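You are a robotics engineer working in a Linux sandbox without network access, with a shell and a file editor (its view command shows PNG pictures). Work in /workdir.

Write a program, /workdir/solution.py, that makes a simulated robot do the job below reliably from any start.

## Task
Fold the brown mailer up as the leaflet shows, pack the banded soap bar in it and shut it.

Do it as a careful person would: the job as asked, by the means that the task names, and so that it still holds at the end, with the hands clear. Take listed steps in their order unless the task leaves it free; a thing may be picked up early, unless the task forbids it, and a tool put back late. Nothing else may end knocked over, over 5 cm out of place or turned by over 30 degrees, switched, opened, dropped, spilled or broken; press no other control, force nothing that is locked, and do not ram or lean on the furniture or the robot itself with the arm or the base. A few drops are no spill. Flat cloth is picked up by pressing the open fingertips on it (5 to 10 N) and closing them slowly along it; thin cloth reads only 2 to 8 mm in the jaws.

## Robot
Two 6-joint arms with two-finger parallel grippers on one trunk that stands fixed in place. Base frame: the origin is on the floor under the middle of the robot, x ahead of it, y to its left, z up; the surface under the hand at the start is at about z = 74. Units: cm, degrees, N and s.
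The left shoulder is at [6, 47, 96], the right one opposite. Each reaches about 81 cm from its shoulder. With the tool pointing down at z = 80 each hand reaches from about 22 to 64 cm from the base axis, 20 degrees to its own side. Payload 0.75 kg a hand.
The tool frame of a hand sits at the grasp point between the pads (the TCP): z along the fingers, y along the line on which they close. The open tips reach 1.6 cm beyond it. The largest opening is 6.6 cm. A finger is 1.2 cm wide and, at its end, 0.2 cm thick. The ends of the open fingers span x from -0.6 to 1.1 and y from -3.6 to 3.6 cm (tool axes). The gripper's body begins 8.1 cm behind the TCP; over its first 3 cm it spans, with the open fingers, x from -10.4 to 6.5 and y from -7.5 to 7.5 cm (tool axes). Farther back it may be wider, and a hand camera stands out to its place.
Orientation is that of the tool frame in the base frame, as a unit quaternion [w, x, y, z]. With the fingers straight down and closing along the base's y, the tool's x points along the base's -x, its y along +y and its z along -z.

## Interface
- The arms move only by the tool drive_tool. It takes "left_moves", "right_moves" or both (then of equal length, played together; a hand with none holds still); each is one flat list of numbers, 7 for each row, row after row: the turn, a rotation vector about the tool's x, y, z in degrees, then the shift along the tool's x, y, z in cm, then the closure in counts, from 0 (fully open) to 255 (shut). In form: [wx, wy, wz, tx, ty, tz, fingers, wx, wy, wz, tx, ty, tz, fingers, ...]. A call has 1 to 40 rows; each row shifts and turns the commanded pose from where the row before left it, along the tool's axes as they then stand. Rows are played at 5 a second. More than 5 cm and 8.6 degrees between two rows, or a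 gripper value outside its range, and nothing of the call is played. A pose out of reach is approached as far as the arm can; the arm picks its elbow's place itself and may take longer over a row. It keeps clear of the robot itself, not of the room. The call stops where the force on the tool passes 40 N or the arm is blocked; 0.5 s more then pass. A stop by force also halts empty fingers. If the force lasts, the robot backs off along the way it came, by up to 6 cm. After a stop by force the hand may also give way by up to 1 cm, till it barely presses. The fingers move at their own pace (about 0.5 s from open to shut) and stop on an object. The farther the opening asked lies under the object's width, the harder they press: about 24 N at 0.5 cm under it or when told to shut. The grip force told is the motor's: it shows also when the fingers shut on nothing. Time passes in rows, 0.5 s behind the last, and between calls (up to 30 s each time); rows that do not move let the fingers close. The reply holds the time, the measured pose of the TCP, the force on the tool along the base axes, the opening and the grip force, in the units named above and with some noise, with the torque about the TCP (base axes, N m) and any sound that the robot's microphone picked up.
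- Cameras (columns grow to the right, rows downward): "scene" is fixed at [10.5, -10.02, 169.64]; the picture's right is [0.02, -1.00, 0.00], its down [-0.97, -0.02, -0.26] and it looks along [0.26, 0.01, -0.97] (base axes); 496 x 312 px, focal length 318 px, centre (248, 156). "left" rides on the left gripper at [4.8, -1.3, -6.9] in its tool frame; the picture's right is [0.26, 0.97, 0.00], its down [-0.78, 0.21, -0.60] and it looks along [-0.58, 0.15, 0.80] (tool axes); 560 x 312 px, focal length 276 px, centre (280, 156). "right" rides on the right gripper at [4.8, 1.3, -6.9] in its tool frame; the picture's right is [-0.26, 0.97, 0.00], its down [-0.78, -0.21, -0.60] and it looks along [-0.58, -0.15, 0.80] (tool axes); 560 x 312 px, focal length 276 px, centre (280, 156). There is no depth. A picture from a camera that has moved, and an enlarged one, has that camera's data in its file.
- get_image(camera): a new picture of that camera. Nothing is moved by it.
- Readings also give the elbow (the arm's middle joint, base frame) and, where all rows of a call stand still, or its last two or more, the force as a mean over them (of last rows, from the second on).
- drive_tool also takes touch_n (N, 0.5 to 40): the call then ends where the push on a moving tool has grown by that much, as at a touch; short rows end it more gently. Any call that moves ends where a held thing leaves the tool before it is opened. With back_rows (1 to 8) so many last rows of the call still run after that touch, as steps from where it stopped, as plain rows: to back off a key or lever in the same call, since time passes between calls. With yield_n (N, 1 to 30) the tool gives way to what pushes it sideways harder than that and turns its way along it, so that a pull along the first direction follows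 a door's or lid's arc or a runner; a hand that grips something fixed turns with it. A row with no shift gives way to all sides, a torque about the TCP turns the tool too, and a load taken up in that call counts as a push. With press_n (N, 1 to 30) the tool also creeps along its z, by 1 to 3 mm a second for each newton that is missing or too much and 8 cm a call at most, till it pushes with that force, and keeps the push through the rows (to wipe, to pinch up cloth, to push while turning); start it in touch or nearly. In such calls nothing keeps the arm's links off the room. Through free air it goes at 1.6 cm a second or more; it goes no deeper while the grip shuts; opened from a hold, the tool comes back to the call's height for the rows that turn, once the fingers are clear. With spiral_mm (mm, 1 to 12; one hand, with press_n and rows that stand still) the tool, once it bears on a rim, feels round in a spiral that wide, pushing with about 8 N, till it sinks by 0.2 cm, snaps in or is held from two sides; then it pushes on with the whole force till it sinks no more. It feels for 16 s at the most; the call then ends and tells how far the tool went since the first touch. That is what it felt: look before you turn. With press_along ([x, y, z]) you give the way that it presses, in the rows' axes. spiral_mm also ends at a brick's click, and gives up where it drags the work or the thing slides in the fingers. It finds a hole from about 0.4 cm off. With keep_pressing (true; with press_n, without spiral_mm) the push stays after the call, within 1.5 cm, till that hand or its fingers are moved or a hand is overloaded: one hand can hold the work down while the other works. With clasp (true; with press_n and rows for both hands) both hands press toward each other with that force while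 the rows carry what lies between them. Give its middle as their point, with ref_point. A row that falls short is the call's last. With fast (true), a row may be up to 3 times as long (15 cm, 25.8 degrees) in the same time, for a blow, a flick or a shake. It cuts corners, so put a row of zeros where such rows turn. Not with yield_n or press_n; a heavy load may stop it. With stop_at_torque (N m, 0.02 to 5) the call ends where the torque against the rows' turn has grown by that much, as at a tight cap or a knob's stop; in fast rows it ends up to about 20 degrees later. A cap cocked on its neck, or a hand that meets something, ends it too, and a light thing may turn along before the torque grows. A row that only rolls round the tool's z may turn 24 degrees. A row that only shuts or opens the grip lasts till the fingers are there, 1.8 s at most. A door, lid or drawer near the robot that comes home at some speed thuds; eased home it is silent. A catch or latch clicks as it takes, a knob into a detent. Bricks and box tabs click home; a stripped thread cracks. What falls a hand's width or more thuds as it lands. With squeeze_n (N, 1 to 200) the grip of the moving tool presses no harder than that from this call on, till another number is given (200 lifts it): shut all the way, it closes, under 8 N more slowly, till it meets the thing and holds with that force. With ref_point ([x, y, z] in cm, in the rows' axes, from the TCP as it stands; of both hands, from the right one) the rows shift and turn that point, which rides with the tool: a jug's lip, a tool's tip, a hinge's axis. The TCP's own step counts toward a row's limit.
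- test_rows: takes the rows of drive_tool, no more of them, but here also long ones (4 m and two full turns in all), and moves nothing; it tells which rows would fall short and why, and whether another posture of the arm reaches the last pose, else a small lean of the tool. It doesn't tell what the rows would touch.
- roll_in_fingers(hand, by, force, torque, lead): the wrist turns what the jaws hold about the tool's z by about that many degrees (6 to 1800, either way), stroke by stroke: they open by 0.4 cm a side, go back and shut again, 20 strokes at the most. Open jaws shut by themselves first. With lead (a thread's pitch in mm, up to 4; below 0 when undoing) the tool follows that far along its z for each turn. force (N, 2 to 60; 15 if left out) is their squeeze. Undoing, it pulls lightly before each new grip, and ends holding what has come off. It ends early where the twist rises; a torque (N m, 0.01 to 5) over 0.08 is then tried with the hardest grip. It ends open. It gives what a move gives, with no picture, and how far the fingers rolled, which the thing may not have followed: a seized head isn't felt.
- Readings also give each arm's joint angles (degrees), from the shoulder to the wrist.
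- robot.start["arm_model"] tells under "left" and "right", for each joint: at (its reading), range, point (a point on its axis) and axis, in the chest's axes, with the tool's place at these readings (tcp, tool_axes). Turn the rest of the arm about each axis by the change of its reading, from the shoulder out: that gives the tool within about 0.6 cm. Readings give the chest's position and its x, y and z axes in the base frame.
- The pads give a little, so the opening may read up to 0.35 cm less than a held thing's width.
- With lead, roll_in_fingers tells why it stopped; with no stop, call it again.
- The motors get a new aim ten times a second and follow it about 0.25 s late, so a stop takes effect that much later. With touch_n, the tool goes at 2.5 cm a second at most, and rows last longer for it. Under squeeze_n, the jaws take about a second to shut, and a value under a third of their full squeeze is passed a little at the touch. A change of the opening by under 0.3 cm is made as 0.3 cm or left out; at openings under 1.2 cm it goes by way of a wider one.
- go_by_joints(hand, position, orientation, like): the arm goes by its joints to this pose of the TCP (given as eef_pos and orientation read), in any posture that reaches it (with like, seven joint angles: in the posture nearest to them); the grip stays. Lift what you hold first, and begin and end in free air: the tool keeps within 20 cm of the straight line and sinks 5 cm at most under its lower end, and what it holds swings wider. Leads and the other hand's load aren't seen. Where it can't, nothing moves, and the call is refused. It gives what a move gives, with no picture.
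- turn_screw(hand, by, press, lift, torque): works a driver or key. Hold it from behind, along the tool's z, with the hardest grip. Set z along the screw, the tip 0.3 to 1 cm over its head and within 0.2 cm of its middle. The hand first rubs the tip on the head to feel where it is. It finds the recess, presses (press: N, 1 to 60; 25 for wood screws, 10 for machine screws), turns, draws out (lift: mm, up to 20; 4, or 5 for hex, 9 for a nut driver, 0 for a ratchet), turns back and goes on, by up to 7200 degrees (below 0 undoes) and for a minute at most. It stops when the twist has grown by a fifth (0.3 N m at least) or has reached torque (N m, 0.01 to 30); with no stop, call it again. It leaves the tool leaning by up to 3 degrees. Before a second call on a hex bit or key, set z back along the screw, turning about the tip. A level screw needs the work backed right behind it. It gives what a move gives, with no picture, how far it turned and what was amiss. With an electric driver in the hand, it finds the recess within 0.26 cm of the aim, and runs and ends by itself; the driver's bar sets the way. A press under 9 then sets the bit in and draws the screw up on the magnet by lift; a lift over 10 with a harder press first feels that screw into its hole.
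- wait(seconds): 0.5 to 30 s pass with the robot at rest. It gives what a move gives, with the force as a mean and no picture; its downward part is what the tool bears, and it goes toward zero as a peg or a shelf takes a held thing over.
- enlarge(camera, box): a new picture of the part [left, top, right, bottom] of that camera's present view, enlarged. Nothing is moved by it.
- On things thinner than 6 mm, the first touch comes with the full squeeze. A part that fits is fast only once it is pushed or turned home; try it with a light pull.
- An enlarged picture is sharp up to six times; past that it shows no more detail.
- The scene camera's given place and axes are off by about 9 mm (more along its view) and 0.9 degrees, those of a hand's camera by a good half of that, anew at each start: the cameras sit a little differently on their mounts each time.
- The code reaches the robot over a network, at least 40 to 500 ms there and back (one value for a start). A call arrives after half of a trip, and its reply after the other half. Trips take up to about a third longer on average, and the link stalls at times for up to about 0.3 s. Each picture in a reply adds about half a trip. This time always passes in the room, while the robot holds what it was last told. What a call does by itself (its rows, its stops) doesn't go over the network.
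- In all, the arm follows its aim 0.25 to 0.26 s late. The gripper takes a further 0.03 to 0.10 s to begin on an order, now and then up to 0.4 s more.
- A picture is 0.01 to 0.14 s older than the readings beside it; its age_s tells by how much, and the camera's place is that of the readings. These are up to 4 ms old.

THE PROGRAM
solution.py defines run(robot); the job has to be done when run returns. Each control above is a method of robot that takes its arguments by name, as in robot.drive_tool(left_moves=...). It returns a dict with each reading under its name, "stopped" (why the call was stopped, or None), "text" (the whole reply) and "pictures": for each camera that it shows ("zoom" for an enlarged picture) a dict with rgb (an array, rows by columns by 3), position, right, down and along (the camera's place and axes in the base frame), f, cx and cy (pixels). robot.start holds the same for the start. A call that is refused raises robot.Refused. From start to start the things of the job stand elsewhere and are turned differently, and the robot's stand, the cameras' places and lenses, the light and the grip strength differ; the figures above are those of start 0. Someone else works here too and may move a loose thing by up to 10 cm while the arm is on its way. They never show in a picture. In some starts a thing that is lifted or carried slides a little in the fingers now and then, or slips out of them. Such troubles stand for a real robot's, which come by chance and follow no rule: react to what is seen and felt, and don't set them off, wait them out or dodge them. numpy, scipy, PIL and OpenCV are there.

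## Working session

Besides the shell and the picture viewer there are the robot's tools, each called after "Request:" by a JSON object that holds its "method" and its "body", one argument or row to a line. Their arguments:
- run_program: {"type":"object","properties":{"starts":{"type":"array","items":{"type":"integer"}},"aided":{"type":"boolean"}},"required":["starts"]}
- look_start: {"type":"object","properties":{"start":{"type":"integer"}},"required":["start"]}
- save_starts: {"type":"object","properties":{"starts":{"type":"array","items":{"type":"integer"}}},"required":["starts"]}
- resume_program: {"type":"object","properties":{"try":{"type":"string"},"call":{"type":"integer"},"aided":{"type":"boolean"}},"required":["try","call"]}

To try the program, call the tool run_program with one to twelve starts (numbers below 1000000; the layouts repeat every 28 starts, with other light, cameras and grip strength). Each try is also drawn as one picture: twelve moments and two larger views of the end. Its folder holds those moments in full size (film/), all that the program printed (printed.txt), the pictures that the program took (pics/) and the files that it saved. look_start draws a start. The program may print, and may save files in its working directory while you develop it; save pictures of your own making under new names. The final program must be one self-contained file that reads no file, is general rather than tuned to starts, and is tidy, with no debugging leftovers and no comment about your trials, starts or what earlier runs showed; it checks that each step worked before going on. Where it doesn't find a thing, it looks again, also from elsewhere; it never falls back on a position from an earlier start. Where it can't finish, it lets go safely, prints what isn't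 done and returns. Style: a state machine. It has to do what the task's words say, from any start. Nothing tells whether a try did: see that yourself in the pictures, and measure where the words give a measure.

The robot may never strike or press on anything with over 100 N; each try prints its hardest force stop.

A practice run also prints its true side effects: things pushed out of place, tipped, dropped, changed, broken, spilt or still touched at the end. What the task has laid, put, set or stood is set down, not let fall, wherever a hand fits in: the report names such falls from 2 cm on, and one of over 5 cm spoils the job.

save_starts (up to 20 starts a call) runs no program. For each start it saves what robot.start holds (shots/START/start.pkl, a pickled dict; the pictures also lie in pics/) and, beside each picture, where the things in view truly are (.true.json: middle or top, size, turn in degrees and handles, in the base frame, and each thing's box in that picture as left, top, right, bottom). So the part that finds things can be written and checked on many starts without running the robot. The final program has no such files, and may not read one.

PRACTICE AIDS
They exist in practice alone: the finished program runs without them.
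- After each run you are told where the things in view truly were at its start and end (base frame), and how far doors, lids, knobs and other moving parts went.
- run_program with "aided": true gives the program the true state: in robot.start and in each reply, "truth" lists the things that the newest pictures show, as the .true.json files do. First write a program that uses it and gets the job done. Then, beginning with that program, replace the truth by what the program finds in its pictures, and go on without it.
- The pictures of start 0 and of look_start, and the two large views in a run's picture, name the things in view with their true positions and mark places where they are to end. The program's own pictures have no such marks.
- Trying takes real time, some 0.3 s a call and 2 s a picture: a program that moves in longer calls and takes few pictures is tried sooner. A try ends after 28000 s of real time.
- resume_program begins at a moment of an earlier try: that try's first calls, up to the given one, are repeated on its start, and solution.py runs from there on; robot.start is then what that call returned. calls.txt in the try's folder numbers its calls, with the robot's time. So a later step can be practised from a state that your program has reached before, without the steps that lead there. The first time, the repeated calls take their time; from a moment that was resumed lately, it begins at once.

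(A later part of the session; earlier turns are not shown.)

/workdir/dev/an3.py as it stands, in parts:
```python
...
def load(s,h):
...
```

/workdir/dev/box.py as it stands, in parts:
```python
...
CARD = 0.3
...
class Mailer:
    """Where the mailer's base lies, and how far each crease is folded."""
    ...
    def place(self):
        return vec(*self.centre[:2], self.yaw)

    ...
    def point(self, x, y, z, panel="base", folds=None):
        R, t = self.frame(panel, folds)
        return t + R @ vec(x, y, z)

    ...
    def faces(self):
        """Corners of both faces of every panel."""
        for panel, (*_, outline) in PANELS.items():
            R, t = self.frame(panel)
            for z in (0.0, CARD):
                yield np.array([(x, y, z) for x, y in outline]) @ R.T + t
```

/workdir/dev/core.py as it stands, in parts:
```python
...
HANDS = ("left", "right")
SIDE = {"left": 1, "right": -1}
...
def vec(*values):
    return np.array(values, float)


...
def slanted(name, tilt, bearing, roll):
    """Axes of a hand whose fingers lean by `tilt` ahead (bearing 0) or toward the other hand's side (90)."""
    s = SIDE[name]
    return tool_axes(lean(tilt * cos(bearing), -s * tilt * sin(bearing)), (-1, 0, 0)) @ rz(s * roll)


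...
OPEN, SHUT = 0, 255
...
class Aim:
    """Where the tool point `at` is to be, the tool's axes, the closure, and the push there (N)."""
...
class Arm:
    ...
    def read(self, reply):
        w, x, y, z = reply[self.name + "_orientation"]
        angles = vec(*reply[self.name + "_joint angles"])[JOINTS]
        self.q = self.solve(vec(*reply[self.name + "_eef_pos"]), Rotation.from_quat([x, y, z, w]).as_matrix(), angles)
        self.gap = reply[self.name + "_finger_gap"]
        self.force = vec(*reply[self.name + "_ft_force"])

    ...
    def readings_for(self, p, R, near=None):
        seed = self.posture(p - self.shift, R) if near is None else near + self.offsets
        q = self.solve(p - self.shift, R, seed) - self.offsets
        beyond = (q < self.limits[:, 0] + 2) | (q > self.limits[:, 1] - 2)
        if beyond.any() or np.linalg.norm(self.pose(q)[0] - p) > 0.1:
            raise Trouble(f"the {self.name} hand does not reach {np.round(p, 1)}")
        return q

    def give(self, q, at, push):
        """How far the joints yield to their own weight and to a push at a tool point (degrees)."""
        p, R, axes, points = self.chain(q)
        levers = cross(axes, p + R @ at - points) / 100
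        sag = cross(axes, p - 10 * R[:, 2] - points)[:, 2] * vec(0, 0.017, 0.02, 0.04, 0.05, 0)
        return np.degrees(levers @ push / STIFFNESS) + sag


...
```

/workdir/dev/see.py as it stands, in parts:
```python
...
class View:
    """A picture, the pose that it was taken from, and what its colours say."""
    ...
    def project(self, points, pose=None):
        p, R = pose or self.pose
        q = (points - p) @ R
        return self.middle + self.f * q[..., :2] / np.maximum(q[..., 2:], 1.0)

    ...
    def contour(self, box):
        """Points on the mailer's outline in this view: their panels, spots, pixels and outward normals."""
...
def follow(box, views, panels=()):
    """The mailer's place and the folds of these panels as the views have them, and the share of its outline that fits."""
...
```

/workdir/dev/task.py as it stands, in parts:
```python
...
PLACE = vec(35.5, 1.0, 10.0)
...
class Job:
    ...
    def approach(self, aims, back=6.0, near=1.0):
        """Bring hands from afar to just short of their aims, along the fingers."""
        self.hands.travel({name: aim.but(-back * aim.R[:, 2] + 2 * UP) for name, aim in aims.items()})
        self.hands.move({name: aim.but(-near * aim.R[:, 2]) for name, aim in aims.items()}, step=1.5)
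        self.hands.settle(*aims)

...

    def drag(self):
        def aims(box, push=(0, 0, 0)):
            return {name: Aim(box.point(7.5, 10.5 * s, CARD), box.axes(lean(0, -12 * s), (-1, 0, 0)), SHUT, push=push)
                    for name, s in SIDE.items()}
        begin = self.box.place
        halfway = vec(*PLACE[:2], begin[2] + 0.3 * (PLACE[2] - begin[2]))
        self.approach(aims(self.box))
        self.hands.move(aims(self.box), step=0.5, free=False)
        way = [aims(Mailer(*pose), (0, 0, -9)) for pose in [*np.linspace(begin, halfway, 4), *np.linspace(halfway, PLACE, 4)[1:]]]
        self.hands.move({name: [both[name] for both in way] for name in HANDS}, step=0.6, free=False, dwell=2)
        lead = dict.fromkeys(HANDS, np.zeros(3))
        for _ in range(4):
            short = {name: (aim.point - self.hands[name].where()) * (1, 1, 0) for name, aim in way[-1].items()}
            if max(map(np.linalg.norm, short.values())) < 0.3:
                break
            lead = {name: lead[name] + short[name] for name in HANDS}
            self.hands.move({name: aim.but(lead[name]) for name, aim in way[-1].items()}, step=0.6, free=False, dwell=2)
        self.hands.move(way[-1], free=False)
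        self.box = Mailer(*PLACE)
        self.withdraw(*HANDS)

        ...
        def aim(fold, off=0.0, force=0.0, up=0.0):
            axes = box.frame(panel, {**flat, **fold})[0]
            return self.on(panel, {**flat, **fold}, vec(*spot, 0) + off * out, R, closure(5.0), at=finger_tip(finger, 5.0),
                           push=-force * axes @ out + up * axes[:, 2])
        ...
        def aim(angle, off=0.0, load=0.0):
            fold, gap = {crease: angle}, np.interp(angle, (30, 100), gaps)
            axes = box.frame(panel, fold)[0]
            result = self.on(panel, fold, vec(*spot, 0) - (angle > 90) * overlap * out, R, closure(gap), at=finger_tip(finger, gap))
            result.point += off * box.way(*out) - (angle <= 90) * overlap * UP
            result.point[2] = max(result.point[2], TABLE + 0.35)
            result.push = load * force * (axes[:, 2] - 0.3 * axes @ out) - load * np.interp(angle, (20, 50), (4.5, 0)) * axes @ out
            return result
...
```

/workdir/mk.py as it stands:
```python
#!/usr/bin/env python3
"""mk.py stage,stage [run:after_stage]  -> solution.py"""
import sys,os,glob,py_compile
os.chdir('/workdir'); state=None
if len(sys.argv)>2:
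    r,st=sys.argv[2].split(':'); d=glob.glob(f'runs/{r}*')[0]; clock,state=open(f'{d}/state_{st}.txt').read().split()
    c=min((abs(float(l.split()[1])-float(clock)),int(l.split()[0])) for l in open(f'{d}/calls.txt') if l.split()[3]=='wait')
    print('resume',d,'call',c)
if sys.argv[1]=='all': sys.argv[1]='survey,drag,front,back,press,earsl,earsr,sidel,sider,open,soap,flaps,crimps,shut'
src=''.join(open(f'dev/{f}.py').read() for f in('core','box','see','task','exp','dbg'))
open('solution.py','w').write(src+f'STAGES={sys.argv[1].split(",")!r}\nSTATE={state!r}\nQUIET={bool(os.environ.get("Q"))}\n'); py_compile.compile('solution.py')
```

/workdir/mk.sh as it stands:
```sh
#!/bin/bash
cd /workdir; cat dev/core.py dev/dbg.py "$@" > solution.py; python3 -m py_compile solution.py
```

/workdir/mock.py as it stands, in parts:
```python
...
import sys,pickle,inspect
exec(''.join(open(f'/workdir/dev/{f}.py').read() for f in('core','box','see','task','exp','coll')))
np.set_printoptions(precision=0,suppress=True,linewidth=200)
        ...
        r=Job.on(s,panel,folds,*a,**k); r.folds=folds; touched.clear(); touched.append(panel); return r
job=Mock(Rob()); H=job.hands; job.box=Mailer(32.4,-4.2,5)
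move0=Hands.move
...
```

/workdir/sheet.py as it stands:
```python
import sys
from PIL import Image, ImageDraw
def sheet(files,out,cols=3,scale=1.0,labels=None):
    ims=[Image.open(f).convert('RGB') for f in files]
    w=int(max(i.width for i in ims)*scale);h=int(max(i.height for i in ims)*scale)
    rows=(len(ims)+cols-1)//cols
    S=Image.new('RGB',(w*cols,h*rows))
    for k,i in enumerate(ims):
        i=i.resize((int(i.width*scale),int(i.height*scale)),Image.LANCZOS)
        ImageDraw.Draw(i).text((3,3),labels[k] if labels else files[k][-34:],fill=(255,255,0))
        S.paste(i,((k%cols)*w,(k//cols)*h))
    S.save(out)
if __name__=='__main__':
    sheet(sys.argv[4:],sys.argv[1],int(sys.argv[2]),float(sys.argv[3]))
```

Request:
{"method": "run_program", "body": {
  "starts": [1],
  "aided": true
}}

```text
start 1: the program crashed; ended at 101 s after 51 calls; force stops 0; side effects: none; picture: runs/077_start1/film.png
truly, at the start (base frame, cm): brown mailer middle [34.5, -7.9, 74.1], turned -114.0 degrees; banded soap bar middle [37.9, -27.6, 75.5], turned -24.0 degrees; brown mailer inside top [34.9, -8.1, 74.3], turned -114.0 degrees; guest soap middle [38.8, -37.0, 76.7], turned -88.0 degrees; guest soap middle [44.8, -37.0, 76.7], turned -93.0 degrees; brown mailer front wall middle [27.3, -4.8, 74.1], turned to 0.0 degrees (shut 90.0, open 0.0); brown mailer left front ear middle [31.7, 5.0, 74.1], turned to -0.0 degrees (shut 90.0, open 0.0); guest soap middle [32.8, -37.0, 76.7], turned -92.0 degrees; brown mailer left outer wall middle [39.1, 2.7, 74.1], turned to -0.0 degrees (shut 90.0, open 0.0); brown mailer left wall top middle [40.4, 5.5, 74.1], turned to -0.0 degrees (shut 90.0, open 0.0); guest soap middle [26.8, -37.0, 76.7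], turned -87.0 degrees; washcloth middle [34.1, -57.7, 76.0], its own corners [[35.4, -57.5, 74.5], [42.8, -65.9, 74.5], [22.0, -57.0, 74.5], [34.5, -43.8, 74.6]], 40% lying open; brown mailer left inner wall middle [41.6, 8.3, 74.1], turned to -0.0 degrees (shut 90.0, open 0.0); brown mailer right front ear middle [23.1, -14.7, 74.1], turned to -0.0 degrees (shut 90.0, open 0.0); brown mailer back wall middle [41.7, -11.1, 74.1], turned to -0.0 degrees (shut 90.0, open 0.0); brown mailer left back ear middle [45.9, -1.2, 74.1], turned to 0.0 degrees (shut 90.0, open 0.0)
truly, at the end (base frame, cm): brown mailer middle [34.5, -7.9, 74.1], turned -114.0 degrees; banded soap bar middle [37.9, -27.6, 75.5], turned -24.0 degrees; brown mailer inside top [34.9, -8.1, 74.3], turned -114.0 degrees; guest soap middle [32.8, -37.0, 76.7], turned -92.0 degrees; guest soap middle [26.8, -37.0, 76.7], turned -87.0 degrees; guest soap middle [38.8, -37.0, 76.7], turned -88.0 degrees; brown mailer right inner wall middle [27.4, -24.1, 74.1], turned to -0.0 degrees (shut 90.0, open 0.0); brown mailer right wall top middle [28.6, -21.4, 74.1], turned to -0.0 degrees (shut 90.0, open 0.0); brown mailer right back ear middle [37.3, -20.9, 74.1], turned to 0.0 degrees (shut 90.0, open 0.0); brown mailer right outer wall middle [29.9, -18.6, 74.1], turned to -0.0 degrees (shut 90.0, open 0.0); guest soap middle [44.8, -37.0, 76.7], turned -93.0 degrees; brown mailer right lid wing middle [45.0, -23.1, 74.1], turned to 0.0 degrees (shut 90.0, open 0.0); brown mailer right front ear middle [23.1, -14.7, 74.1], turned to -0.0 degrees (shut 90.0, open 0.0); brown mailer back wall middle [41.7, -11.1, 74.1], turned to -0.0 degrees (shut 90.0, open 0.0); brown mailer lid middle [48.8, -14.2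, 74.1], turned to -0.0 degrees (shut 90.0, open 0.0); brown mailer front wall middle [27.3, -4.8, 74.1], turned to 0.0 degrees (shut 90.0, open 0.0)
truly, parts that move: brown mailer front wall turns from 90 (shut) to 0 (open) degrees: 0 at the start, 0 to 0 on the way, 0 at the end; brown mailer left front ear turns from 90 (shut) to 0 (open) degrees: -0 at the start, -0 to -0 on the way, -0 at the end; brown mailer left outer wall turns from 90 (shut) to 0 (open) degrees: -0 at the start, -0 to -0 on the way, -0 at the end; brown mailer left wall top turns from 90 (shut) to 0 (open) degrees: -0 at the start, -0 to -0 on the way, -0 at the end; brown mailer left inner wall turns from 90 (shut) to 0 (open) degrees: -0 at the start, -0 to -0 on the way, -0 at the end; brown mailer right front ear turns from 90 (shut) to 0 (open) degrees: -0 at the start, -0 to -0 on the way, -0 at the end; brown mailer back wall turns from 90 (shut) to 0 (open) degrees: -0 at the start, -0 to -0 on the way, -0 at the end; brown mailer left back ear turns from 90 (shut) to 0 (open) degrees: 0 at the start, 0 to 0 on the way, 0 at the end
Traceback (most recent call last):
  File "solution.py", line 1390, in run
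    getattr(job,'s_'+name)(); job.save(name)
    ~~~~~~~~~~~~~~~~~~~~~~^^
  File "solution.py", line 857, in s_drag
    self.drag()
    ~~~~~~~~~^^
  File "solution.py", line 778, in drag
    self.approach(aims(self.box))
    ~~~~~~~~~~~~~^^^^^^^^^^^^^^^^
  File "solution.py", line 757, in approach
    self.hands.travel({name: aim.but(-back * aim.R[:, 2] + 2 * UP) for name, aim in aims.items()})
    ~~~~~~~~~~~~~~~~~^^^^^^^^^^^^^^^^^^^^^^^^^^^^^^^^^^^^^^^^^^^^^^^^^^^^^^^^^^^^^^^^^^^^^^^^^^^^^
  File "solution.py", line 350, in travel
    legs[name] = (q[name], arm.readings_for(b.tcp, b.R), a.grip, b)
                           ~~~~~~~~~~~~~~~~^^^^^^^^^^^^
  File "solution.py", line 223, in readings_for
    raise Trouble(f"the {self.name} hand does not reach {np.round(p, 1)}")
<run_path>.Trouble: the left hand does not reach [46.5 -0.2 83.7]
```

```bash
cd /workdir; for r in $(ls -d runs/* | tail -1); do echo $r; grep -v "miss \[" $r/out.txt | cut -c1-150; done
```

```text
runs/077_start1
survey [ 34.68  -7.44 -23.52] 0.9682539682539683 [ 34.3   -8.04 -23.99] 0.1373342783602942 [11, 10] True
left [ 0.01  0.08 -0.43  1.2   0.35  0.01] [ 0.12  0.14 -0.1 ]
right [ 0.27 -0.03  0.24 -1.48  0.36 -4.2 ] [-0.1  -0.14 -0.04]
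frame off [-0.2  -0.14  0.01]
```

```bash
cd /workdir && python3 - <<'E'
s=open('dev/task.py').read()
i=s.index("    def drag(self):"); j=s.index("        self.approach(aims(self.box))")
s=s[:i]+'''    def drag(self):
        """Press a fingertip of each hand on the blank and draw it to the working place."""
        begin = self.box.place
        halfway = vec(*PLACE[:2], begin[2] + 0.3 * (PLACE[2] - begin[2]))
        spots, axes = {}, {}
        for name, s in SIDE.items():
            spots[name] = min(((x, 10.5 * s, CARD) for x in (-3.5, 0, 3.5, 7.5)), key=lambda spot: abs(self.box.point(*spot)[0] - 35))
            leans = [slanted(name, tilt, 80, 0) for tilt in (12, 22, 32, 42)]
            axes[name] = next((R for R in leans if self.hands[name].reaches(Aim(self.box.point(*spots[name]) + (1.5, -1.5 * s, 2), R))), leans[-1])

        def aims(box, push=(0, 0, 0)):
            return {name: Aim(box.point(*spots[name]), axes[name], SHUT, push=push) for name in HANDS}
'''+s[j:]
open('dev/task.py','w').write(s)
s=open('dev/core.py').read()
s=s.replace('''    def give(self, q, at, push):''','''    def reaches(self, aim):
        """Whether the hand gets there with the elbow still bent."""
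        try:
            return self.readings_for(aim.tcp, aim.R)[2] > 42
        except Trouble:
            return False

    def give(self, q, at, push):''')
open('dev/core.py','w').write(s)
s=open('mock.py').read()
s=s.replace("job.box=Mailer(32.4,-4.2,5)","job.box=Mailer(*eval(__import__('os').environ.get('BOX','32.4,-4.2,5')))")
open('mock.py','w').write(s)
E
for b in 34.5,-8,-24 27,-8,-35 27,-8,35 38,-8,-35 38,-8,35 27,3,35 27,3,-35 38,3,35 38,3,-35 44,-12,-20 24,-14,0 45,8,30; do echo $b $(BOX=$b ./mock.py drag | grep -v "^drag\|rows" | sed 's/[lr].[a-z+-1]*\/soap=[0-9.]*//g' | cut -c1-130); done; ./mk.py drag,front,back,press,earsl,earsr,sidel,sider,open,soap,flaps,crimps,shut 077:survey
```

```text
34.5,-8,-24
27,-8,-35
27,-8,35
38,-8,-35
38,-8,35
27,3,35
27,3,-35
38,3,35
38,3,-35
44,-12,-20
24,-14,0
45,8,30
resume runs/077_start1 call (0.0, 51)
```

Request:
{"method": "resume_program", "body": {
  "try": "runs/077_start1",
  "call": 51,
  "aided": true
}}

```text
start 1: the program crashed; ended at 838 s after 360 calls; force stops 1, the hardest at 47 N; side effects: gift soap1 is still touched; picture: runs/078_start1/film.png
truly, at the start (base frame, cm): brown mailer middle [34.5, -7.9, 74.1], turned -114.0 degrees; banded soap bar middle [37.9, -27.6, 75.5], turned -24.0 degrees; brown mailer inside top [34.9, -8.1, 74.3], turned -114.0 degrees; guest soap middle [38.8, -37.0, 76.7], turned -88.0 degrees; guest soap middle [44.8, -37.0, 76.7], turned -93.0 degrees; brown mailer front wall middle [27.3, -4.8, 74.1], turned to 0.0 degrees (shut 90.0, open 0.0); brown mailer left front ear middle [31.7, 5.0, 74.1], turned to -0.0 degrees (shut 90.0, open 0.0); guest soap middle [32.8, -37.0, 76.7], turned -92.0 degrees; brown mailer left outer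 wall middle [39.1, 2.7, 74.1], turned to -0.0 degrees (shut 90.0, open 0.0); brown mailer left wall top middle [40.4, 5.5, 74.1], turned to -0.0 degrees (shut 90.0, open 0.0); guest soap middle [26.8, -37.0, 76.7], turned -87.0 degrees; washcloth middle [34.1, -57.7, 76.0], its own corners [[35.4, -57.5, 74.5], [42.8, -65.9, 74.5], [22.0, -57.0, 74.5], [34.5, -43.8, 74.6]], 40% lying open; brown mailer left inner wall middle [41.6, 8.3, 74.1], turned to -0.0 degrees (shut 90.0, open 0.0); brown mailer right front ear middle [23.1, -14.7, 74.1], turned to -0.0 degrees (shut 90.0, open 0.0); brown mailer back wall middle [41.7, -11.1, 74.1], turned to -0.0 degrees (shut 90.0, open 0.0); brown mailer left back ear middle [45.9, -1.2, 74.1], turned to 0.0 degrees (shut 90.0, open 0.0)
truly, at the end (base frame, cm): brown mailer middle [30.1, 1.1, 79.3], turned -107.0 degrees; banded soap bar middle [37.9, -27.6, 75.5], turned -24.0 degrees; guest soap middle [33.4, -37.0, 76.8], turned -92.0 degrees; guest soap middle [38.8, -37.0, 76.7], turned -88.0 degrees; guest soap middle [44.8, -37.0, 76.7], turned -93.0 degrees; guest soap middle [26.8, -37.0, 76.7], turned -87.0 degrees; brown mailer left front ear middle [35.5, 8.5, 82.8], turned to 85.3 degrees (shut 90.0, open 0.0); brown mailer right inner wall middle [32.1, -14.9, 79.4], turned to 0.5 degrees (shut 90.0, open 0.0); brown mailer left outer wall middle [35.0, 11.0, 79.3], turned to 42.2 degrees (shut 90.0, open 0.0); brown mailer left wall top middle [37.6, 12.3, 79.3], turned to 47.2 degrees (shut 90.0, open 0.0); washcloth middle [34.1, -57.7, 76.0], its own corners [[35.4, -57.5, 74.5], [42.8, -65.9, 74.5], [22.0, -57.0, 74.5], [34.5, -43.8, 74.6]], 40% lying open; brown mailer right wall top middle [30.2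, -12.6, 79.4], turned to 13.2 degrees (shut 90.0, open 0.0); brown mailer left inner wall middle [38.4, 9.6, 79.3], turned to 63.7 degrees (shut 90.0, open 0.0); brown mailer front wall middle [32.6, 0.3, 85.1], turned to 77.5 degrees (shut 90.0, open 0.0); brown mailer right lid wing middle [37.4, -11.2, 74.4], turned to -3.9 degrees (shut 90.0, open 0.0); brown mailer right outer wall middle [28.8, -9.9, 79.4], turned to 42.9 degrees (shut 90.0, open 0.0)
truly, parts that move: brown mailer front wall turns from 90 (shut) to 0 (open) degrees: 0 at the start, 0 to 134.2 on the way, 77.5 at the end; brown mailer left front ear turns from 90 (shut) to 0 (open) degrees: -0 at the start, -1 to 147.7 on the way, 85.3 at the end; brown mailer left outer wall turns from 90 (shut) to 0 (open) degrees: -0 at the start, -0.1 to 90.5 on the way, 42.2 at the end; brown mailer left wall top turns from 90 (shut) to 0 (open) degrees: -0 at the start, -0 to 86.1 on the way, 47.2 at the end; brown mailer left inner wall turns from 90 (shut) to 0 (open) degrees: -0 at the start, -0 to 110.1 on the way, 63.7 at the end; brown mailer right front ear turns from 90 (shut) to 0 (open) degrees: -0 at the start, -1 to 145.3 on the way, 83.6 at the end; brown mailer back wall turns from 90 (shut) to 0 (open) degrees: -0 at the start, -0 to 151.7 on the way, 90.4 at the end; brown mailer left back ear turns from 90 (shut) to 0 (open) degrees: 0 at the start, -42.1 to 138.7 on the way, 85.7 at the end
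Traceback (most recent call last):
  File "solution.py", line 1403, in run
    getattr(job,'s_'+name)(); job.save(name)
    ~~~~~~~~~~~~~~~~~~~~~~^^
  File "solution.py", line 1162, in s_soap
    self.fetch(centre, yaw)
    ~~~~~~~~~~^^^^^^^^^^^^^
  File "solution.py", line 1170, in fetch
    hands.move({"right": take}, step=1.0)
    ~~~~~~~~~~^^^^^^^^^^^^^^^^^^^^^^^^^^^
  File "solution.py", line 345, in move
    self._follow(*self._trace(ways, step), free, dwell, **options)
    ~~~~~~~~~~~~^^^^^^^^^^^^^^^^^^^^^^^^^^^^^^^^^^^^^^^^^^^^^^^^^^
  File "solution.py", line 333, in _follow
    self._play(commands, **options)
    ~~~~~~~~~~^^^^^^^^^^^^^^^^^^^^^
  File "solution.py", line 313, in _play
    raise Trouble(f"a move was stopped: {self.reply['stopped']}")
<run_path>.Trouble: a move was stopped: stopped in row 4 (right hand): the force on the tool passed its limit at 47 N (the readings are from after the stop); the commanded pose is now the measured one
```

```bash
cd /workdir; for r in $(ls -d runs/* | tail -1); do echo $r; grep -v "miss \[" $r/out.txt | cut -c1-150; done
```

```text
runs/078_start1
[2] look M [36.2   1.16] 4.0 (0, 74.2) 
     seen off [ 0.1  -0.05 -0.73] 1.0
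[4] look M [35.6   1.16] 9.0 (0, 74.2) 
     seen off [ 0.1  -0.03 -0.96] 0.99
[5] pried M [35.5   1.06] 9.0 (0, 74.1) front=14
[6] free M [35.5   1.06] 9.0 (0, 74.1) 
[7] pried M [35.5   1.06] 8.0 (0, 74.1) front=37
[8] free M [35.6   1.06] 8.0 (0, 74.1) front=14
[9] swept M [36.4   1.46] 11.0 (0, 74.1) front=134
[11] look M [36.4   1.46] 11.0 (0, 74.1) front=76
     seen off [ 0.14 -0.03 -0.33] 0.98
[12] half M [36.3   1.06] 10.0 (0, 74.2) back=26 front=76
[13] 80 M [36.1   1.06] 11.0 (3, 74.6) back=80 front=76 lid=8 Ro=3
[14] 143 M [36.    0.96] 12.0 (0, 74.2) back=138 front=76 lid=14 Rbe=-4 Rw=-7 tuck=2
[16] look M [36.    0.56] 10.0 (0, 74.2) lid=4 Rw=-6
     seen off [ 0.19 -0.11 -0.13] 0.51
[17] slid M [36.    0.46] 10.0 (0, 74.1) back=141 front=76 Lbe=-9 lid=6 Rbe=-9 Rw=-6
[18] pressed M [36.    0.46] 10.0 (0, 74.1) back=152 front=74 Lbe=-42 lid=5 Rbe=-42 Rw=-6
[20] look M [35.6   0.26] 11.0 (0, 74.2) Lbe=-20 lid=4 Rw=-6
     seen off [-0.25 -0.1  -0.3 ] 0.45
[21] left back ear M [35.7   0.26] 11.0 (0, 74.1) back=80 front=74 Lbe=139 lid=4 Rbe=-20
[22] left front ear M [35.7   0.26] 11.0 (0, 74.1) back=80 front=68 Lbe=80 Lfe=148 lid=4 Rbe=-20
[24] look M [35.6   0.16] 11.0 (0, 74.1) Lbe=80 Lfe=85 lid=3 Rw=-6
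     seen off [ 0.07 -0.09 -0.67] 0.61
[25] right back ear M [35.5   0.16] 10.0 (0, 74.1) back=83 front=68 Lbe=80 Lfe=85 lid=3 Rbe=141 Rw=-6
[26] right front ear M [35.5   0.26] 10.0 (0, 74.1) back=83 front=68 Lbe=80 Lfe=85 lid=3 Rbe=81 Rfe=145 Rw=-6
[28] look M [35.3   0.46] 10.0 (0, 74.1) Lbe=80 Lfe=85 lid=3 Rbe=81 Rfe=84 Rw=-6
     seen off [-0.43 -0.04 -0.17] 0.48
[29] stood M [35.5   0.46] 10.0 (2, 74.4) back=93 front=90 Lbe=80 Lfe=85 lid=5 Rbe=81 Rfe=84 Rw=-6
[30] forked M [35.3   0.66] 11.0 (10, 76.3) back=90 front=84 Lbe=80 Lfe=85 lid=4 Rbe=81 Rfe=84 Ro=5 Rt=2
[31] raised M [35.4   0.66] 11.0 (0, 74.2) back=85 front=86 Lbe=90 Lfe=90 Li=12 Lo=90 Lt=18 lid=4 Rbe=81 Rfe=84
[32] squeezed M [35.3   0.66] 12.0 (0, 74.2) back=84 front=87 Lbe=89 Lfe=89 Li=84 Lo=90 Lt=82 lid=3 Rbe=81 Rfe=84
[33] latched M [35.7   0.36] 10.0 (3, 74.4) back=84 front=89 Lbe=90 Lfe=90 Li=110 Lo=90 Lt=70 lid=3 Rbe=81 Rfe=84
[35] look M [27.    3.76] -15.0 (82, 79.3) back=82 front=78 Lbe=81 Lfe=85 Li=64 Lo=52 Lt=47 Rbe=80 Rfe=83 Rw=-6
     seen off [ 4.7  -4.91 -0.24] 0.21
[36] forked M [25.2   5.05] -31.0 (81, 79.6) back=81 front=78 Lbe=80 Lfe=85 Li=64 Lo=35 Lt=47 Rbe=80 Rfe=83 Ri=15 Ro=14 Rt=38 Rw=-6
[37] raised M [24.6   5.85] -38.0 (80, 79.4) back=80 front=74 Lbe=80 Lfe=85 Li=64 Lo=30 Lt=47 lid=2 Rbe=147 Rfe=122 Ri=3 Ro=97 Rw=-6
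[38] squeezed M [25.    5.85] -32.0 (88, 79.3) back=89 front=78 Lbe=84 Lfe=85 Li=64 Lo=39 Lt=47 lid=2 Rbe=86 Rfe=84 Ro=42 Rt=13
[39] latched M [25.    5.85] -32.0 (88, 79.3) back=89 front=78 Lbe=84 Lfe=85 Li=64 Lo=39 Lt=47 lid=2 Rbe=86 Rfe=84 Ro=42 Rt=13
[41] look M [25.3   5.85] -30.0 (88, 79.4) back=88 front=78 Lbe=83 Lfe=85 Li=64 Lo=42 Lt=47 lid=2 Rfe=84
     seen off [ 2.66 -1.66 22.82] 0.09
[42] opened M [28.5   1.06] -17.0 (90, 79.3) back=90 front=78 Lbe=86 Lfe=85 Li=64 Lo=42 lid=2 Rbe=86 Rfe=84 Ro=43 Rt=13 Rw=-4
[44] look M [29.9   0.96] -17.0 (90, 79.3) back=90 front=78 Lbe=86 Lfe=85 Li=64 Lo=42 Lt=47 Rt=13
     seen off [ 5.01 -5.75  8.11] 0.12
soap [ 37.7  -27.74  75.5 ] -23.99293540476478
   !! 838.4 {'stopped': 'stopped in row 4 (right hand): the force on the tool passed its limit at 47 N (the readings are from after the stop); the com
```

```bash
cd /workdir; r=runs/078_start1; grep -A1 "miss \[" $r/out.txt | grep "miss" | sed -n 1,19p | cut -c1-110; ls $r/film; python3 sheet.py /tmp/s.png 3 0.9 $r/v_029* $r/v_031* $r/v_032* $r/v_033* $r/v_035* $(ls $r/film/* | tail -1); python3 - <<'E'
import json
d=json.load(open('/workdir/shots/1/pics/000_scene.true.json')); d=d if isinstance(d,list) else d.get('things',d)
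for t in d:
    if 'soap' in t['name']: print(t['name'],t['centre'],t['size'],t['yaw'])
E
```

```text
   pried r miss [-0.18 -0.01 -0.41] F [-7. 12. -5.] gap 5.12
   pried r miss [-0.72 -0.23 -0.84] F [-9.  3.  5.] gap 5.27
   swept r miss [-0.01  0.03  0.01] F [-8. -8.  4.] gap 2.48
   half l miss [ 0.34  0.08 -0.04] F [ 4. -2. -3.] gap 6.6
   80 l miss [0.03 0.03 0.03] F [ 3. -2.  0.] gap 6.6
   143 l miss [ 0.34  0.18 -0.05] F [ 3. -2. -3.] gap 6.6
   slid l miss [-1.25 -1.52  1.03] F [ 3. -5.  7.] gap 0.0
   pressed l miss [-1.   -1.41  1.34] F [-2.  4. 15.] gap 0.0
   left back ear l miss [ 0.18 -0.    0.22] F [ 1.  0. -0.] gap 0.0
   left front ear l miss [-0.33 -0.36  0.11] F [ 3. -1. -2.] gap 0.0
   right back ear r miss [-1.2   0.23 -0.67] F [-3. -2. -1.] gap 0.0
   right front ear r miss [-0.69  0.39  0.01] F [-6. -8.  1.] gap 0.0
   stood l miss [-0.09 -0.17 -0.29] F [ 3. -2. -2.] gap 0.0
   forked l miss [-0.1   0.06 -0.02] F [-2.  2. -1.] gap 6.57
   raised l miss [0.7  0.16 0.18] F [-3.  2. -0.] gap 6.6
   squeezed l miss [ 0.54 -0.12  0.16] F [ 3. -6. -0.] gap 1.61
   latched l miss [0.34 0.18 0.27] F [-3.  5. -0.] gap 0.87
   forked r miss [0.15 0.06 3.05] F [ -0.  -2. -10.] gap 6.6
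   raised r miss [-2.52 -0.18  1.44] F [-3. -5. -4.] gap 6.6
00_0s.png
01_44s.png
02_68s.png
03_110s.png
04_140s.png
05_198s.png
06_251s.png
07_354s.png
08_449s.png
09_624s.png
10_734s.png
11_838s.png
banded soap bar [37.9, -27.6, 75.5] [10.5, 5.1, 3.0] -24.0
guest soap [38.8, -37.0, 76.7] [5.4, 2.4, 5.4] -88.0
guest soap [44.8, -37.0, 76.7] [5.4, 2.4, 5.4] -93.0
guest soap [32.8, -37.0, 76.7] [5.4, 2.4, 5.4] -92.0
guest soap [26.8, -37.0, 76.7] [5.4, 2.4, 5.4] -87.0
```

View /tmp/s.png

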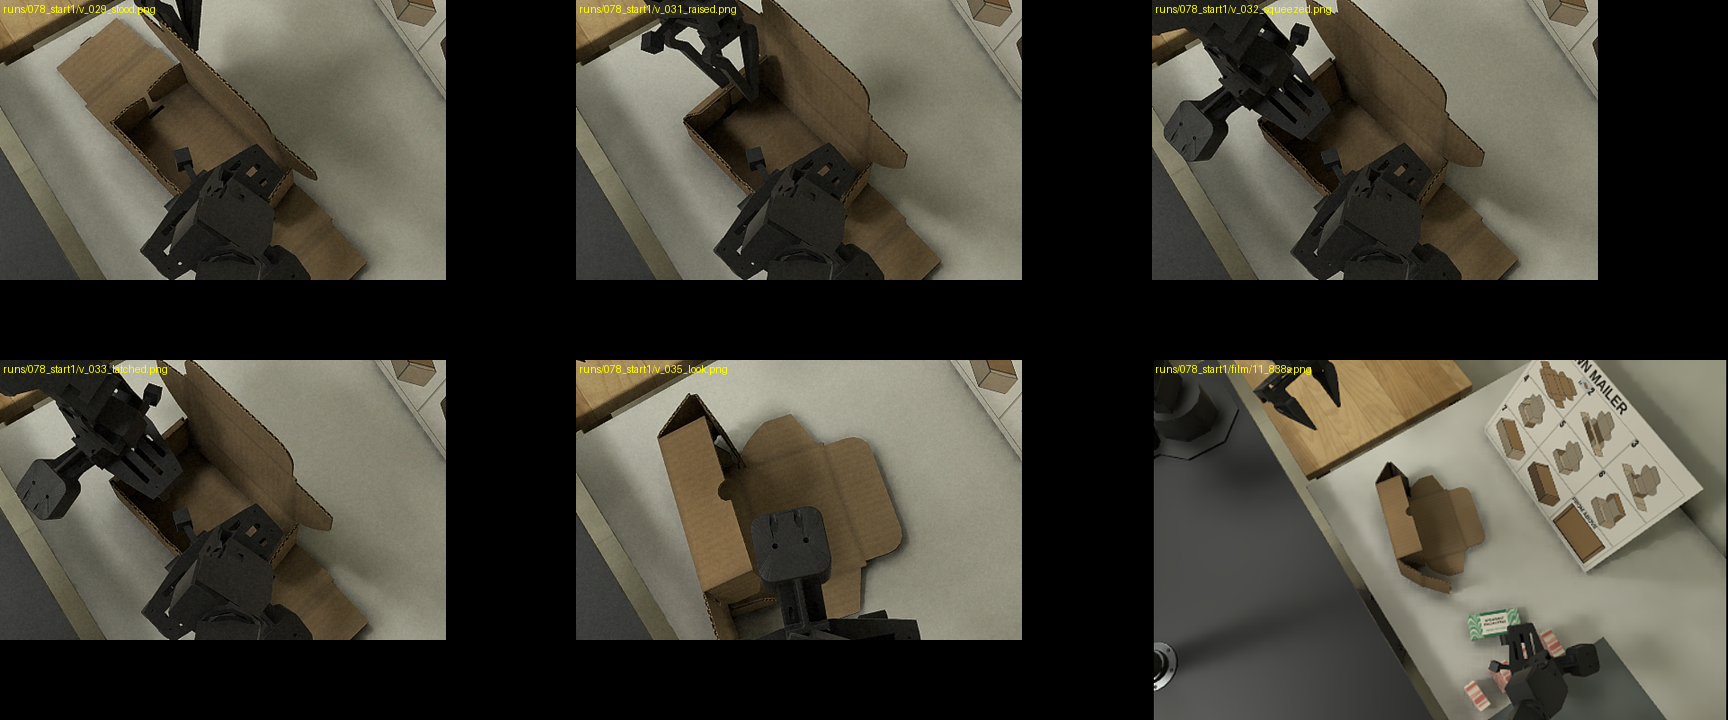

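```bash
cd /workdir && r=runs/078_start1; grep "miss" $r/out.txt | sed -n 20,40p | cut -c1-110; tail -12 $r/calls.txt | cut -c1-200; tail -5 $r/printed.txt | cut -c1-300; ls $r/pics | tail -4; python3 - <<'E'
import pickle,zlib,base64,numpy as np,glob,os
np.set_printoptions(precision=2,suppress=True,linewidth=200)
for f in sorted(glob.glob('/workdir/runs/078_start1/state_*'),key=lambda f:float(open(f).read().split()[0])):
    c,s=open(f).read().split(); d=pickle.loads(zlib.decompress(base64.b64decode(s)))
    print(os.path.basename(f),c,*[(h[0],v['bias'].round(1).tolist(),(v['goal']-v['q']).round(1).tolist()) for h,v in d['arms'].items()])
E
```

```text
   squeezed r miss [ -5.23 -17.46   8.09] F [-1. -2.  5.] gap 0.0
   latched r miss [ -2.86 -12.58   3.73] F [4. 7. 0.] gap 0.0
   opened r miss [ -2.87 -12.72   9.22] F [ 4.  4. -7.] gap 0.0
400 821.0 s enlarge
401 821.4 s enlarge
402 823.3 s wait
403 827.4 s drive_tool
404 829.1 s drive_tool
405 830.5 s drive_tool
406 831.8 s drive_tool
407 833.1 s drive_tool
408 834.4 s drive_tool
409 835.7 s drive_tool
410 837.0 s drive_tool
411 838.4 s drive_tool
    self._play(commands, **options)
    ~~~~~~~~~~^^^^^^^^^^^^^^^^^^^^^
  File "solution.py", line 313, in _play
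    raise Trouble(f"a move was stopped: {self.reply['stopped']}")
<run_path>.Trouble: a move was stopped: stopped in row 4 (right hand): the force on the tool passed its limit at 47 N (the readings are from after the stop); the commanded pose is now the measured one
451_zoom.json
451_zoom.png
452_zoom.json
452_zoom.png
state_drag.txt 160.6 ('l', [-0.0, 0.7, 0.4, -0.6, 0.2, 0.2], [0.2, 0.4, -0.3, 0.2, 0.5, -0.3]) ('r', [0.0, 0.3, 0.4, 1.2, -0.0, -0.8], [-0.3, -0.0, 0.5, -0.0, -0.2, 0.1])
state_front.txt 241.2 ('l', [-0.1, 0.5, 0.7, -0.6, 0.1, -0.0], [-0.1, 1.0, -1.0, 0.1, 1.2, 0.1]) ('r', [-0.2, 0.3, -0.6, 1.1, 0.9, -0.7], [-0.1, 0.5, -0.3, -0.6, 1.0, 0.5])
state_back.txt 336.1 ('l', [-0.1, 0.5, 0.5, -0.9, -0.0, 0.3], [0.2, 0.5, -0.4, 0.5, 1.2, 0.3]) ('r', [-0.4, 0.3, -0.7, 0.2, 1.1, 0.4], [-0.8, 0.5, -0.2, 1.6, 0.3, -1.4])
state_press.txt 391.3 ('l', [0.2, 0.7, 0.4, -0.7, 0.2, 0.3], [0.6, 0.3, 0.1, -0.1, 0.4, 1.0]) ('r', [-0.3, 0.3, -0.6, -0.0, 1.0, 0.6], [-0.6, 0.7, -0.4, 1.7, 0.4, -1.6])
state_earsl.txt 488.9 ('l', [0.1, 0.7, 0.7, -0.6, 0.0, 0.4], [0.2, 0.1, -0.2, -0.2, 0.3, 0.2]) ('r', [-0.4, 0.2, -0.7, 1.4, 1.5, -1.1], [-0.4, 0.7, -0.5, -1.0, 0.5, 0.6])
state_earsr.txt 569.8 ('l', [0.2, 0.7, 0.6, -0.6, 0.0, 0.5], [0.2, 0.5, -0.5, -0.4, 0.1, -0.0]) ('r', [-0.5, 0.4, -0.7, 1.2, 1.2, -0.7], [-0.3, 0.5, -0.1, -0.5, -0.2, 0.6])
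state_sidel.txt 681.9 ('l', [-0.1, 0.6, 0.3, -0.8, 0.2, 0.3], [0.1, 0.6, -0.4, 0.5, 0.9, -0.1]) ('r', [-0.5, 0.5, -0.8, 0.9, 1.3, -0.2], [-0.6, 0.6, -0.1, 1.0, -0.1, -1.4])
state_sider.txt 765.9 ('l', [1.7, 3.5, 0.1, -1.8, 0.9, 3.5], [16.1, 4.9, -10.8, -28.1, 2.9, 29.6]) ('r', [-0.3, 4.7, -1.1, 2.3, 2.7, -1.6], [42.5, 33.1, -19.7, -26.5, -25.5, 44.8])
state_open.txt 823.3 ('l', [5.2, 4.6, -3.4, -5.3, -1.2, 7.0], [12.0, 5.9, -8.3, -26.1, 6.4, 25.6]) ('r', [-0.3, 6.1, -2.5, 3.0, 2.0, -2.3], [41.2, 32.6, -18.3, -27.7, -24.2, 45.1])
```

```bash
cd /workdir && cat > dev/lk.py <<'E'
import pickle,time,sys,glob
exec(''.join(open(f'/workdir/dev/{f}.py').read() for f in('core','box','see')))
np.set_printoptions(precision=2,suppress=True,linewidth=200)
def draw(view,pic,box,txt='',all=False):
    im=pic['rgb'].copy(); im[view.evidence==0]//=4; im[view.evidence==0]*=3
    _,_,px,n=view.contour(box)
    if all:
        for c in box.faces(): cv2.polylines(im,[((view.project(c)-.5)*16).astype(np.int32)],True,(0,255,255),1,cv2.LINE_AA,4)
    for u in px: cv2.circle(im,(int(u[0]),int(u[1])),1,(255,0,0),-1)
    cv2.putText(im,txt,(5,20),0,0.6,(255,255,0),2); return im
def load(f):
    d=pickle.load(open(f,'rb')); d['V']=[View(*v) for v in d['views']]; return d
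def show(rows,scale=1.0): cv2.imwrite('/tmp/s.png',cv2.resize(np.vstack([np.hstack(r) for r in rows])[:,:,::-1],None,fx=scale,fy=scale,interpolation=cv2.INTER_AREA))
def fl(f): return ' '.join(f'{k if " " not in k else "".join(w[0] for w in k.split())}={v:.0f}' for k,v in f.items() if abs(v)>1.5)
E
cat > /tmp/t3.py <<'E'
exec(open('/workdir/dev/lk.py').read()); rows=[]
for n in (10,15,27):
    d=load(f'/workdir/runs/078_start1/look_{n+1:03d}.pkl'); b=Mailer(*d['true'][0],d['true'][1])
    P=[k for k in ('front','back','lid') if b.folds[k]>1]
    e,fit=follow(b,d['V'],P); print(fl(b.folds),'|',fl(e.folds),e.place-b.place,fit)
    rows.append([draw(v,p[0],e) for v,p in zip(d['V'],d['views'])])
show(rows)
E
python3 /tmp/t3.py
```

```text
front=76 | front=76 [ 0.17 -0.03 -0.35] 0.9802306425041186
front=89 back=80 lid=4 rw=-6 | front=96 back=76 lid=5 rw=-6 [-0.07 -0.14 -0.22] 0.747588424437299
front=76 back=78 lid=3 lfe=85 lbe=80 rfe=84 rbe=81 rw=-6 | front=68 back=83 lid=3 lfe=85 lbe=80 rfe=84 rbe=81 rw=-6 [ 0.12 -0.09 -0.26] 0.9552238805970149
```

View /tmp/s.png

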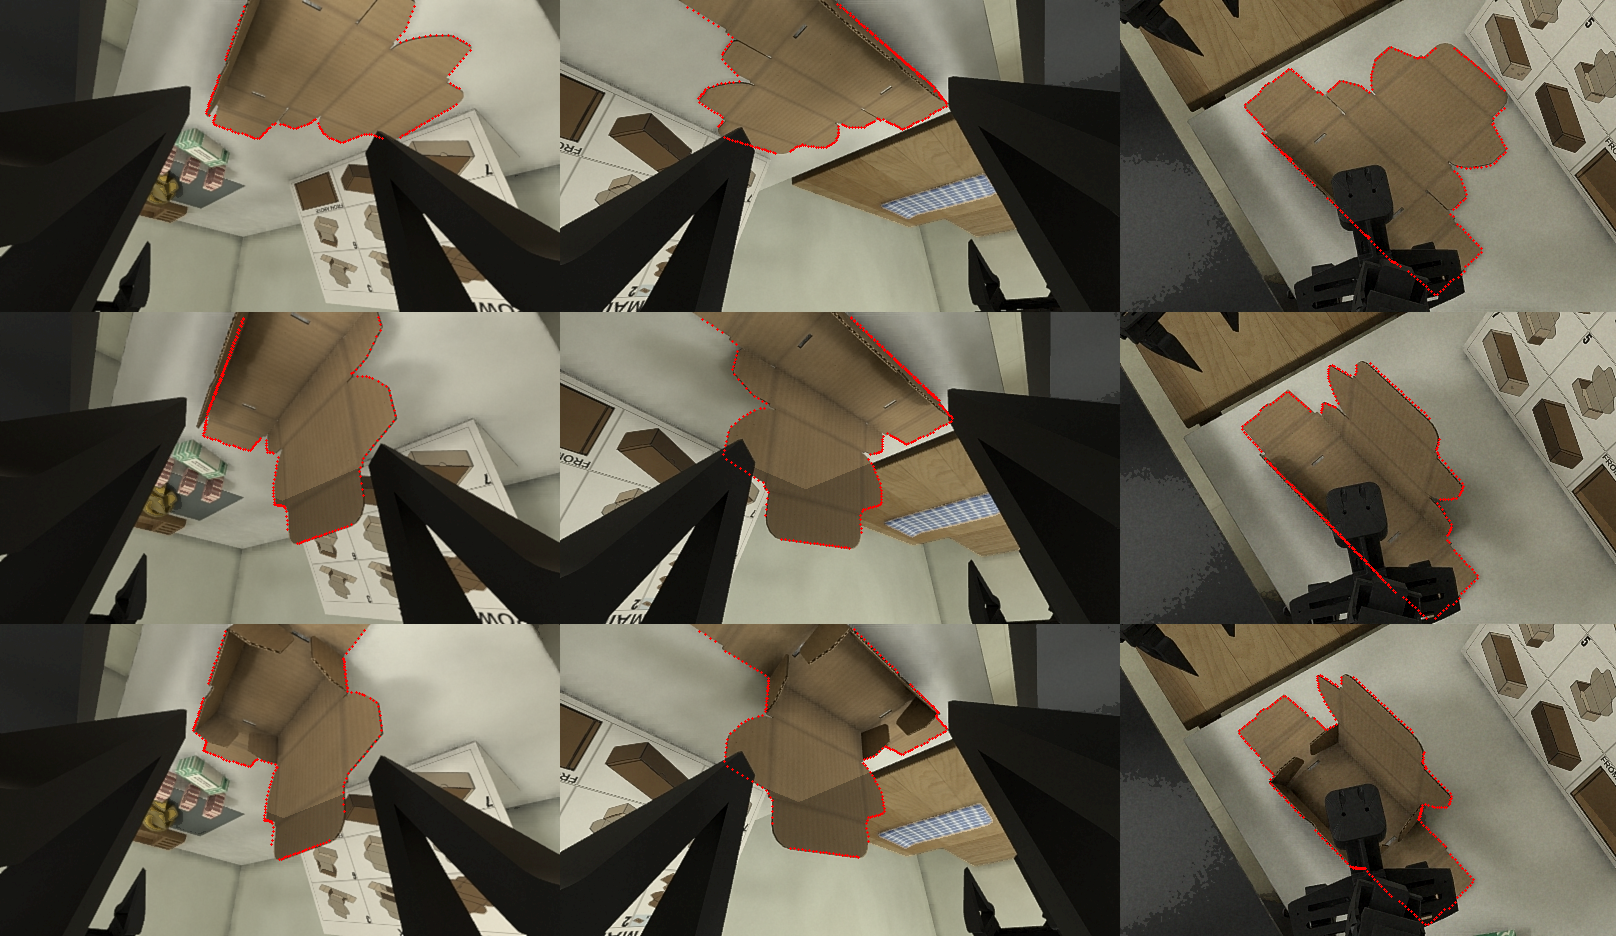

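```bash
cd /workdir && cat > solution.py <<'E'
def run(robot):
    out=open('out.txt','w')
    def say(tag,r):
        print(tag,r['right_eef_pos'],r['stopped'],[l for l in r['text'].split('\n') if not any(l.startswith(k+':') for k in r)],[k for k in r if k not in robot.start],file=out,flush=True)
    say('up',robot.drive_tool(right_moves=[0,0,0,0,0,-1,0]))
    say('far',robot.drive_tool(right_moves=[0,0,0,-4,0,0,0]*9))
    say('still',robot.drive_tool(right_moves=[0,0,0,0,0,0,0]))
    say('back',robot.drive_tool(right_moves=[0,0,0,4,0,0,0]*4))
    say('joints',robot.go_by_joints(hand='right',position=[32,-25,100],orientation=[0,0,1,0]))
    say('still',robot.drive_tool(right_moves=[0,0,0,0,0,0,0]))
    say('self',robot.drive_tool(right_moves=[0,0,0,0,3,0,0]*9))
    say('back',robot.drive_tool(right_moves=[0,0,0,0,-3,0,0]*9))
E
```

```text
(no output)
```

Request:
{"method": "run_program", "body": {
  "starts": [0],
  "aided": true
}}

```text
start 0: the program ran to its end; ended at 12 s after 8 calls; force stops 1, the hardest at 40 N; side effects: none; picture: runs/079_start0/film.png
truly, at the start (base frame, cm): brown mailer middle [27.5, -4.1, 74.1], turned -88.0 degrees; banded soap bar middle [35.3, -28.0, 75.5], turned 21.0 degrees; brown mailer inside top [27.9, -4.0, 74.3], turned -88.0 degrees; brown mailer left back ear middle [34.9, 6.9, 74.1], turned to 0.0 degrees (shut 90.0, open 0.0); brown mailer back wall middle [35.4, -3.8, 74.1], turned to -0.0 degrees (shut 90.0, open 0.0); brown mailer left lid wing middle [42.9, 6.1, 74.1], turned to 0.0 degrees (shut 90.0, open 0.0); brown mailer left outer wall middle [27.2, 7.5, 74.1], turned to -0.0 degrees (shut 90.0, open 0.0); brown mailer lid middle [43.1, -3.6, 74.1], turned to -0.0 degrees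 (shut 90.0, open 0.0); guest soap middle [32.8, -37.0, 76.7], turned -92.0 degrees; brown mailer left wall top middle [27.1, 10.6, 74.1], turned to -0.0 degrees (shut 90.0, open 0.0); guest soap middle [38.8, -37.0, 76.7], turned -88.0 degrees; brown mailer left inner wall middle [27.0, 13.6, 74.1], turned to -0.0 degrees (shut 90.0, open 0.0); guest soap middle [26.8, -37.0, 76.7], turned -87.0 degrees; guest soap middle [44.8, -37.0, 76.7], turned -93.0 degrees; brown mailer left front ear middle [19.4, 6.5, 74.1], turned to -0.0 degrees (shut 90.0, open 0.0); brown mailer tuck flap middle [50.5, -3.4, 74.1], turned to -0.0 degrees (shut 90.0, open 0.0)
truly, at the end (base frame, cm): brown mailer middle [27.5, -4.1, 74.1], turned -88.0 degrees; banded soap bar middle [35.3, -28.0, 75.5], turned 21.0 degrees; brown mailer inside top [27.9, -4.0, 74.3], turned -88.0 degrees; brown mailer left lid wing middle [42.9, 6.1, 74.1], turned to 0.0 degrees (shut 90.0, open 0.0); brown mailer left back ear middle [34.9, 6.9, 74.1], turned to 0.0 degrees (shut 90.0, open 0.0); guest soap middle [32.8, -37.0, 76.7], turned -92.0 degrees; guest soap middle [26.8, -37.0, 76.7], turned -87.0 degrees; guest soap middle [38.8, -37.0, 76.7], turned -88.0 degrees; brown mailer lid middle [43.1, -3.6, 74.1], turned to -0.0 degrees (shut 90.0, open 0.0); brown mailer back wall middle [35.4, -3.8, 74.1], turned to -0.0 degrees (shut 90.0, open 0.0); brown mailer left outer wall middle [27.2, 7.5, 74.1], turned to -0.0 degrees (shut 90.0, open 0.0); brown mailer left wall top middle [27.1, 10.6, 74.1], turned to -0.0 degrees (shut 90.0, open 0.0); brown mailer left inner wall middle [27.0, 13.6, 74.1], turned to -0.0 degrees (shut 90.0, open 0.0); guest soap middle [44.8, -37.0, 76.7],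 turned -93.0 degrees; brown mailer tuck flap middle [50.5, -3.4, 74.1], turned to -0.0 degrees (shut 90.0, open 0.0); brown mailer right inner wall middle [28.0, -21.7, 74.1], turned to -0.0 degrees (shut 90.0, open 0.0)
truly, parts that move: brown mailer left back ear turns from 90 (shut) to 0 (open) degrees: 0 at the start, 0 to 0 on the way, 0 at the end; brown mailer back wall turns from 90 (shut) to 0 (open) degrees: -0 at the start, -0 to -0 on the way, -0 at the end; brown mailer left lid wing turns from 90 (shut) to 0 (open) degrees: 0 at the start, 0 to 0 on the way, 0 at the end; brown mailer left outer wall turns from 90 (shut) to 0 (open) degrees: -0 at the start, -0 to -0 on the way, -0 at the end; brown mailer lid turns from 90 (shut) to 0 (open) degrees: -0 at the start, -0 to -0 on the way, -0 at the end; brown mailer left wall top turns from 90 (shut) to 0 (open) degrees: -0 at the start, -0 to -0 on the way, -0 at the end; brown mailer left inner wall turns from 90 (shut) to 0 (open) degrees: -0 at the start, -0 to -0 on the way, -0 at the end; brown mailer left front ear turns from 90 (shut) to 0 (open) degrees: -0 at the start, -0 to -0 on the way, -0 at the end
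```

```bash
cd /workdir && cat $(ls -d runs/* | tail -1)/out.txt | cut -c1-500
```

```text
up [35.45, -29.44, 101.73] None [] ["right joints allow a turn about the tool's z of"]
far [57.48, -29.17, 100.59] None [] ['right hand out of reach, approached as far as the arm can', "right joints allow a turn about the tool's z of"]
still [57.54, -29.15, 100.89] None [] ['left_mean force', 'right_mean force', "right joints allow a turn about the tool's z of"]
back [41.75, -29.58, 101.49] None [] ["right joints allow a turn about the tool's z of"]
joints [32.03, -25.09, 99.28] None [] []
still [32.01, -25.11, 99.25] None [] ['left_mean force', 'right_mean force', "right joints allow a turn about the tool's z of"]
self [36.5, -7.99, 99.29] stopped in row 9 (right hand): the force on the tool passed its limit at 40 N (the readings are from after the stop) (hand on the other arm); the commanded pose is now the measured one [] ['right hand out of reach, approached as far as the arm can', "right joints allow a turn about the tool's z of", 'stops so far', 'stopped in row 9 (right hand)']
back [31.5, -34.23, 100.62] None [] ["right joints allow a turn about the tool's z of", 'stops so far']
```

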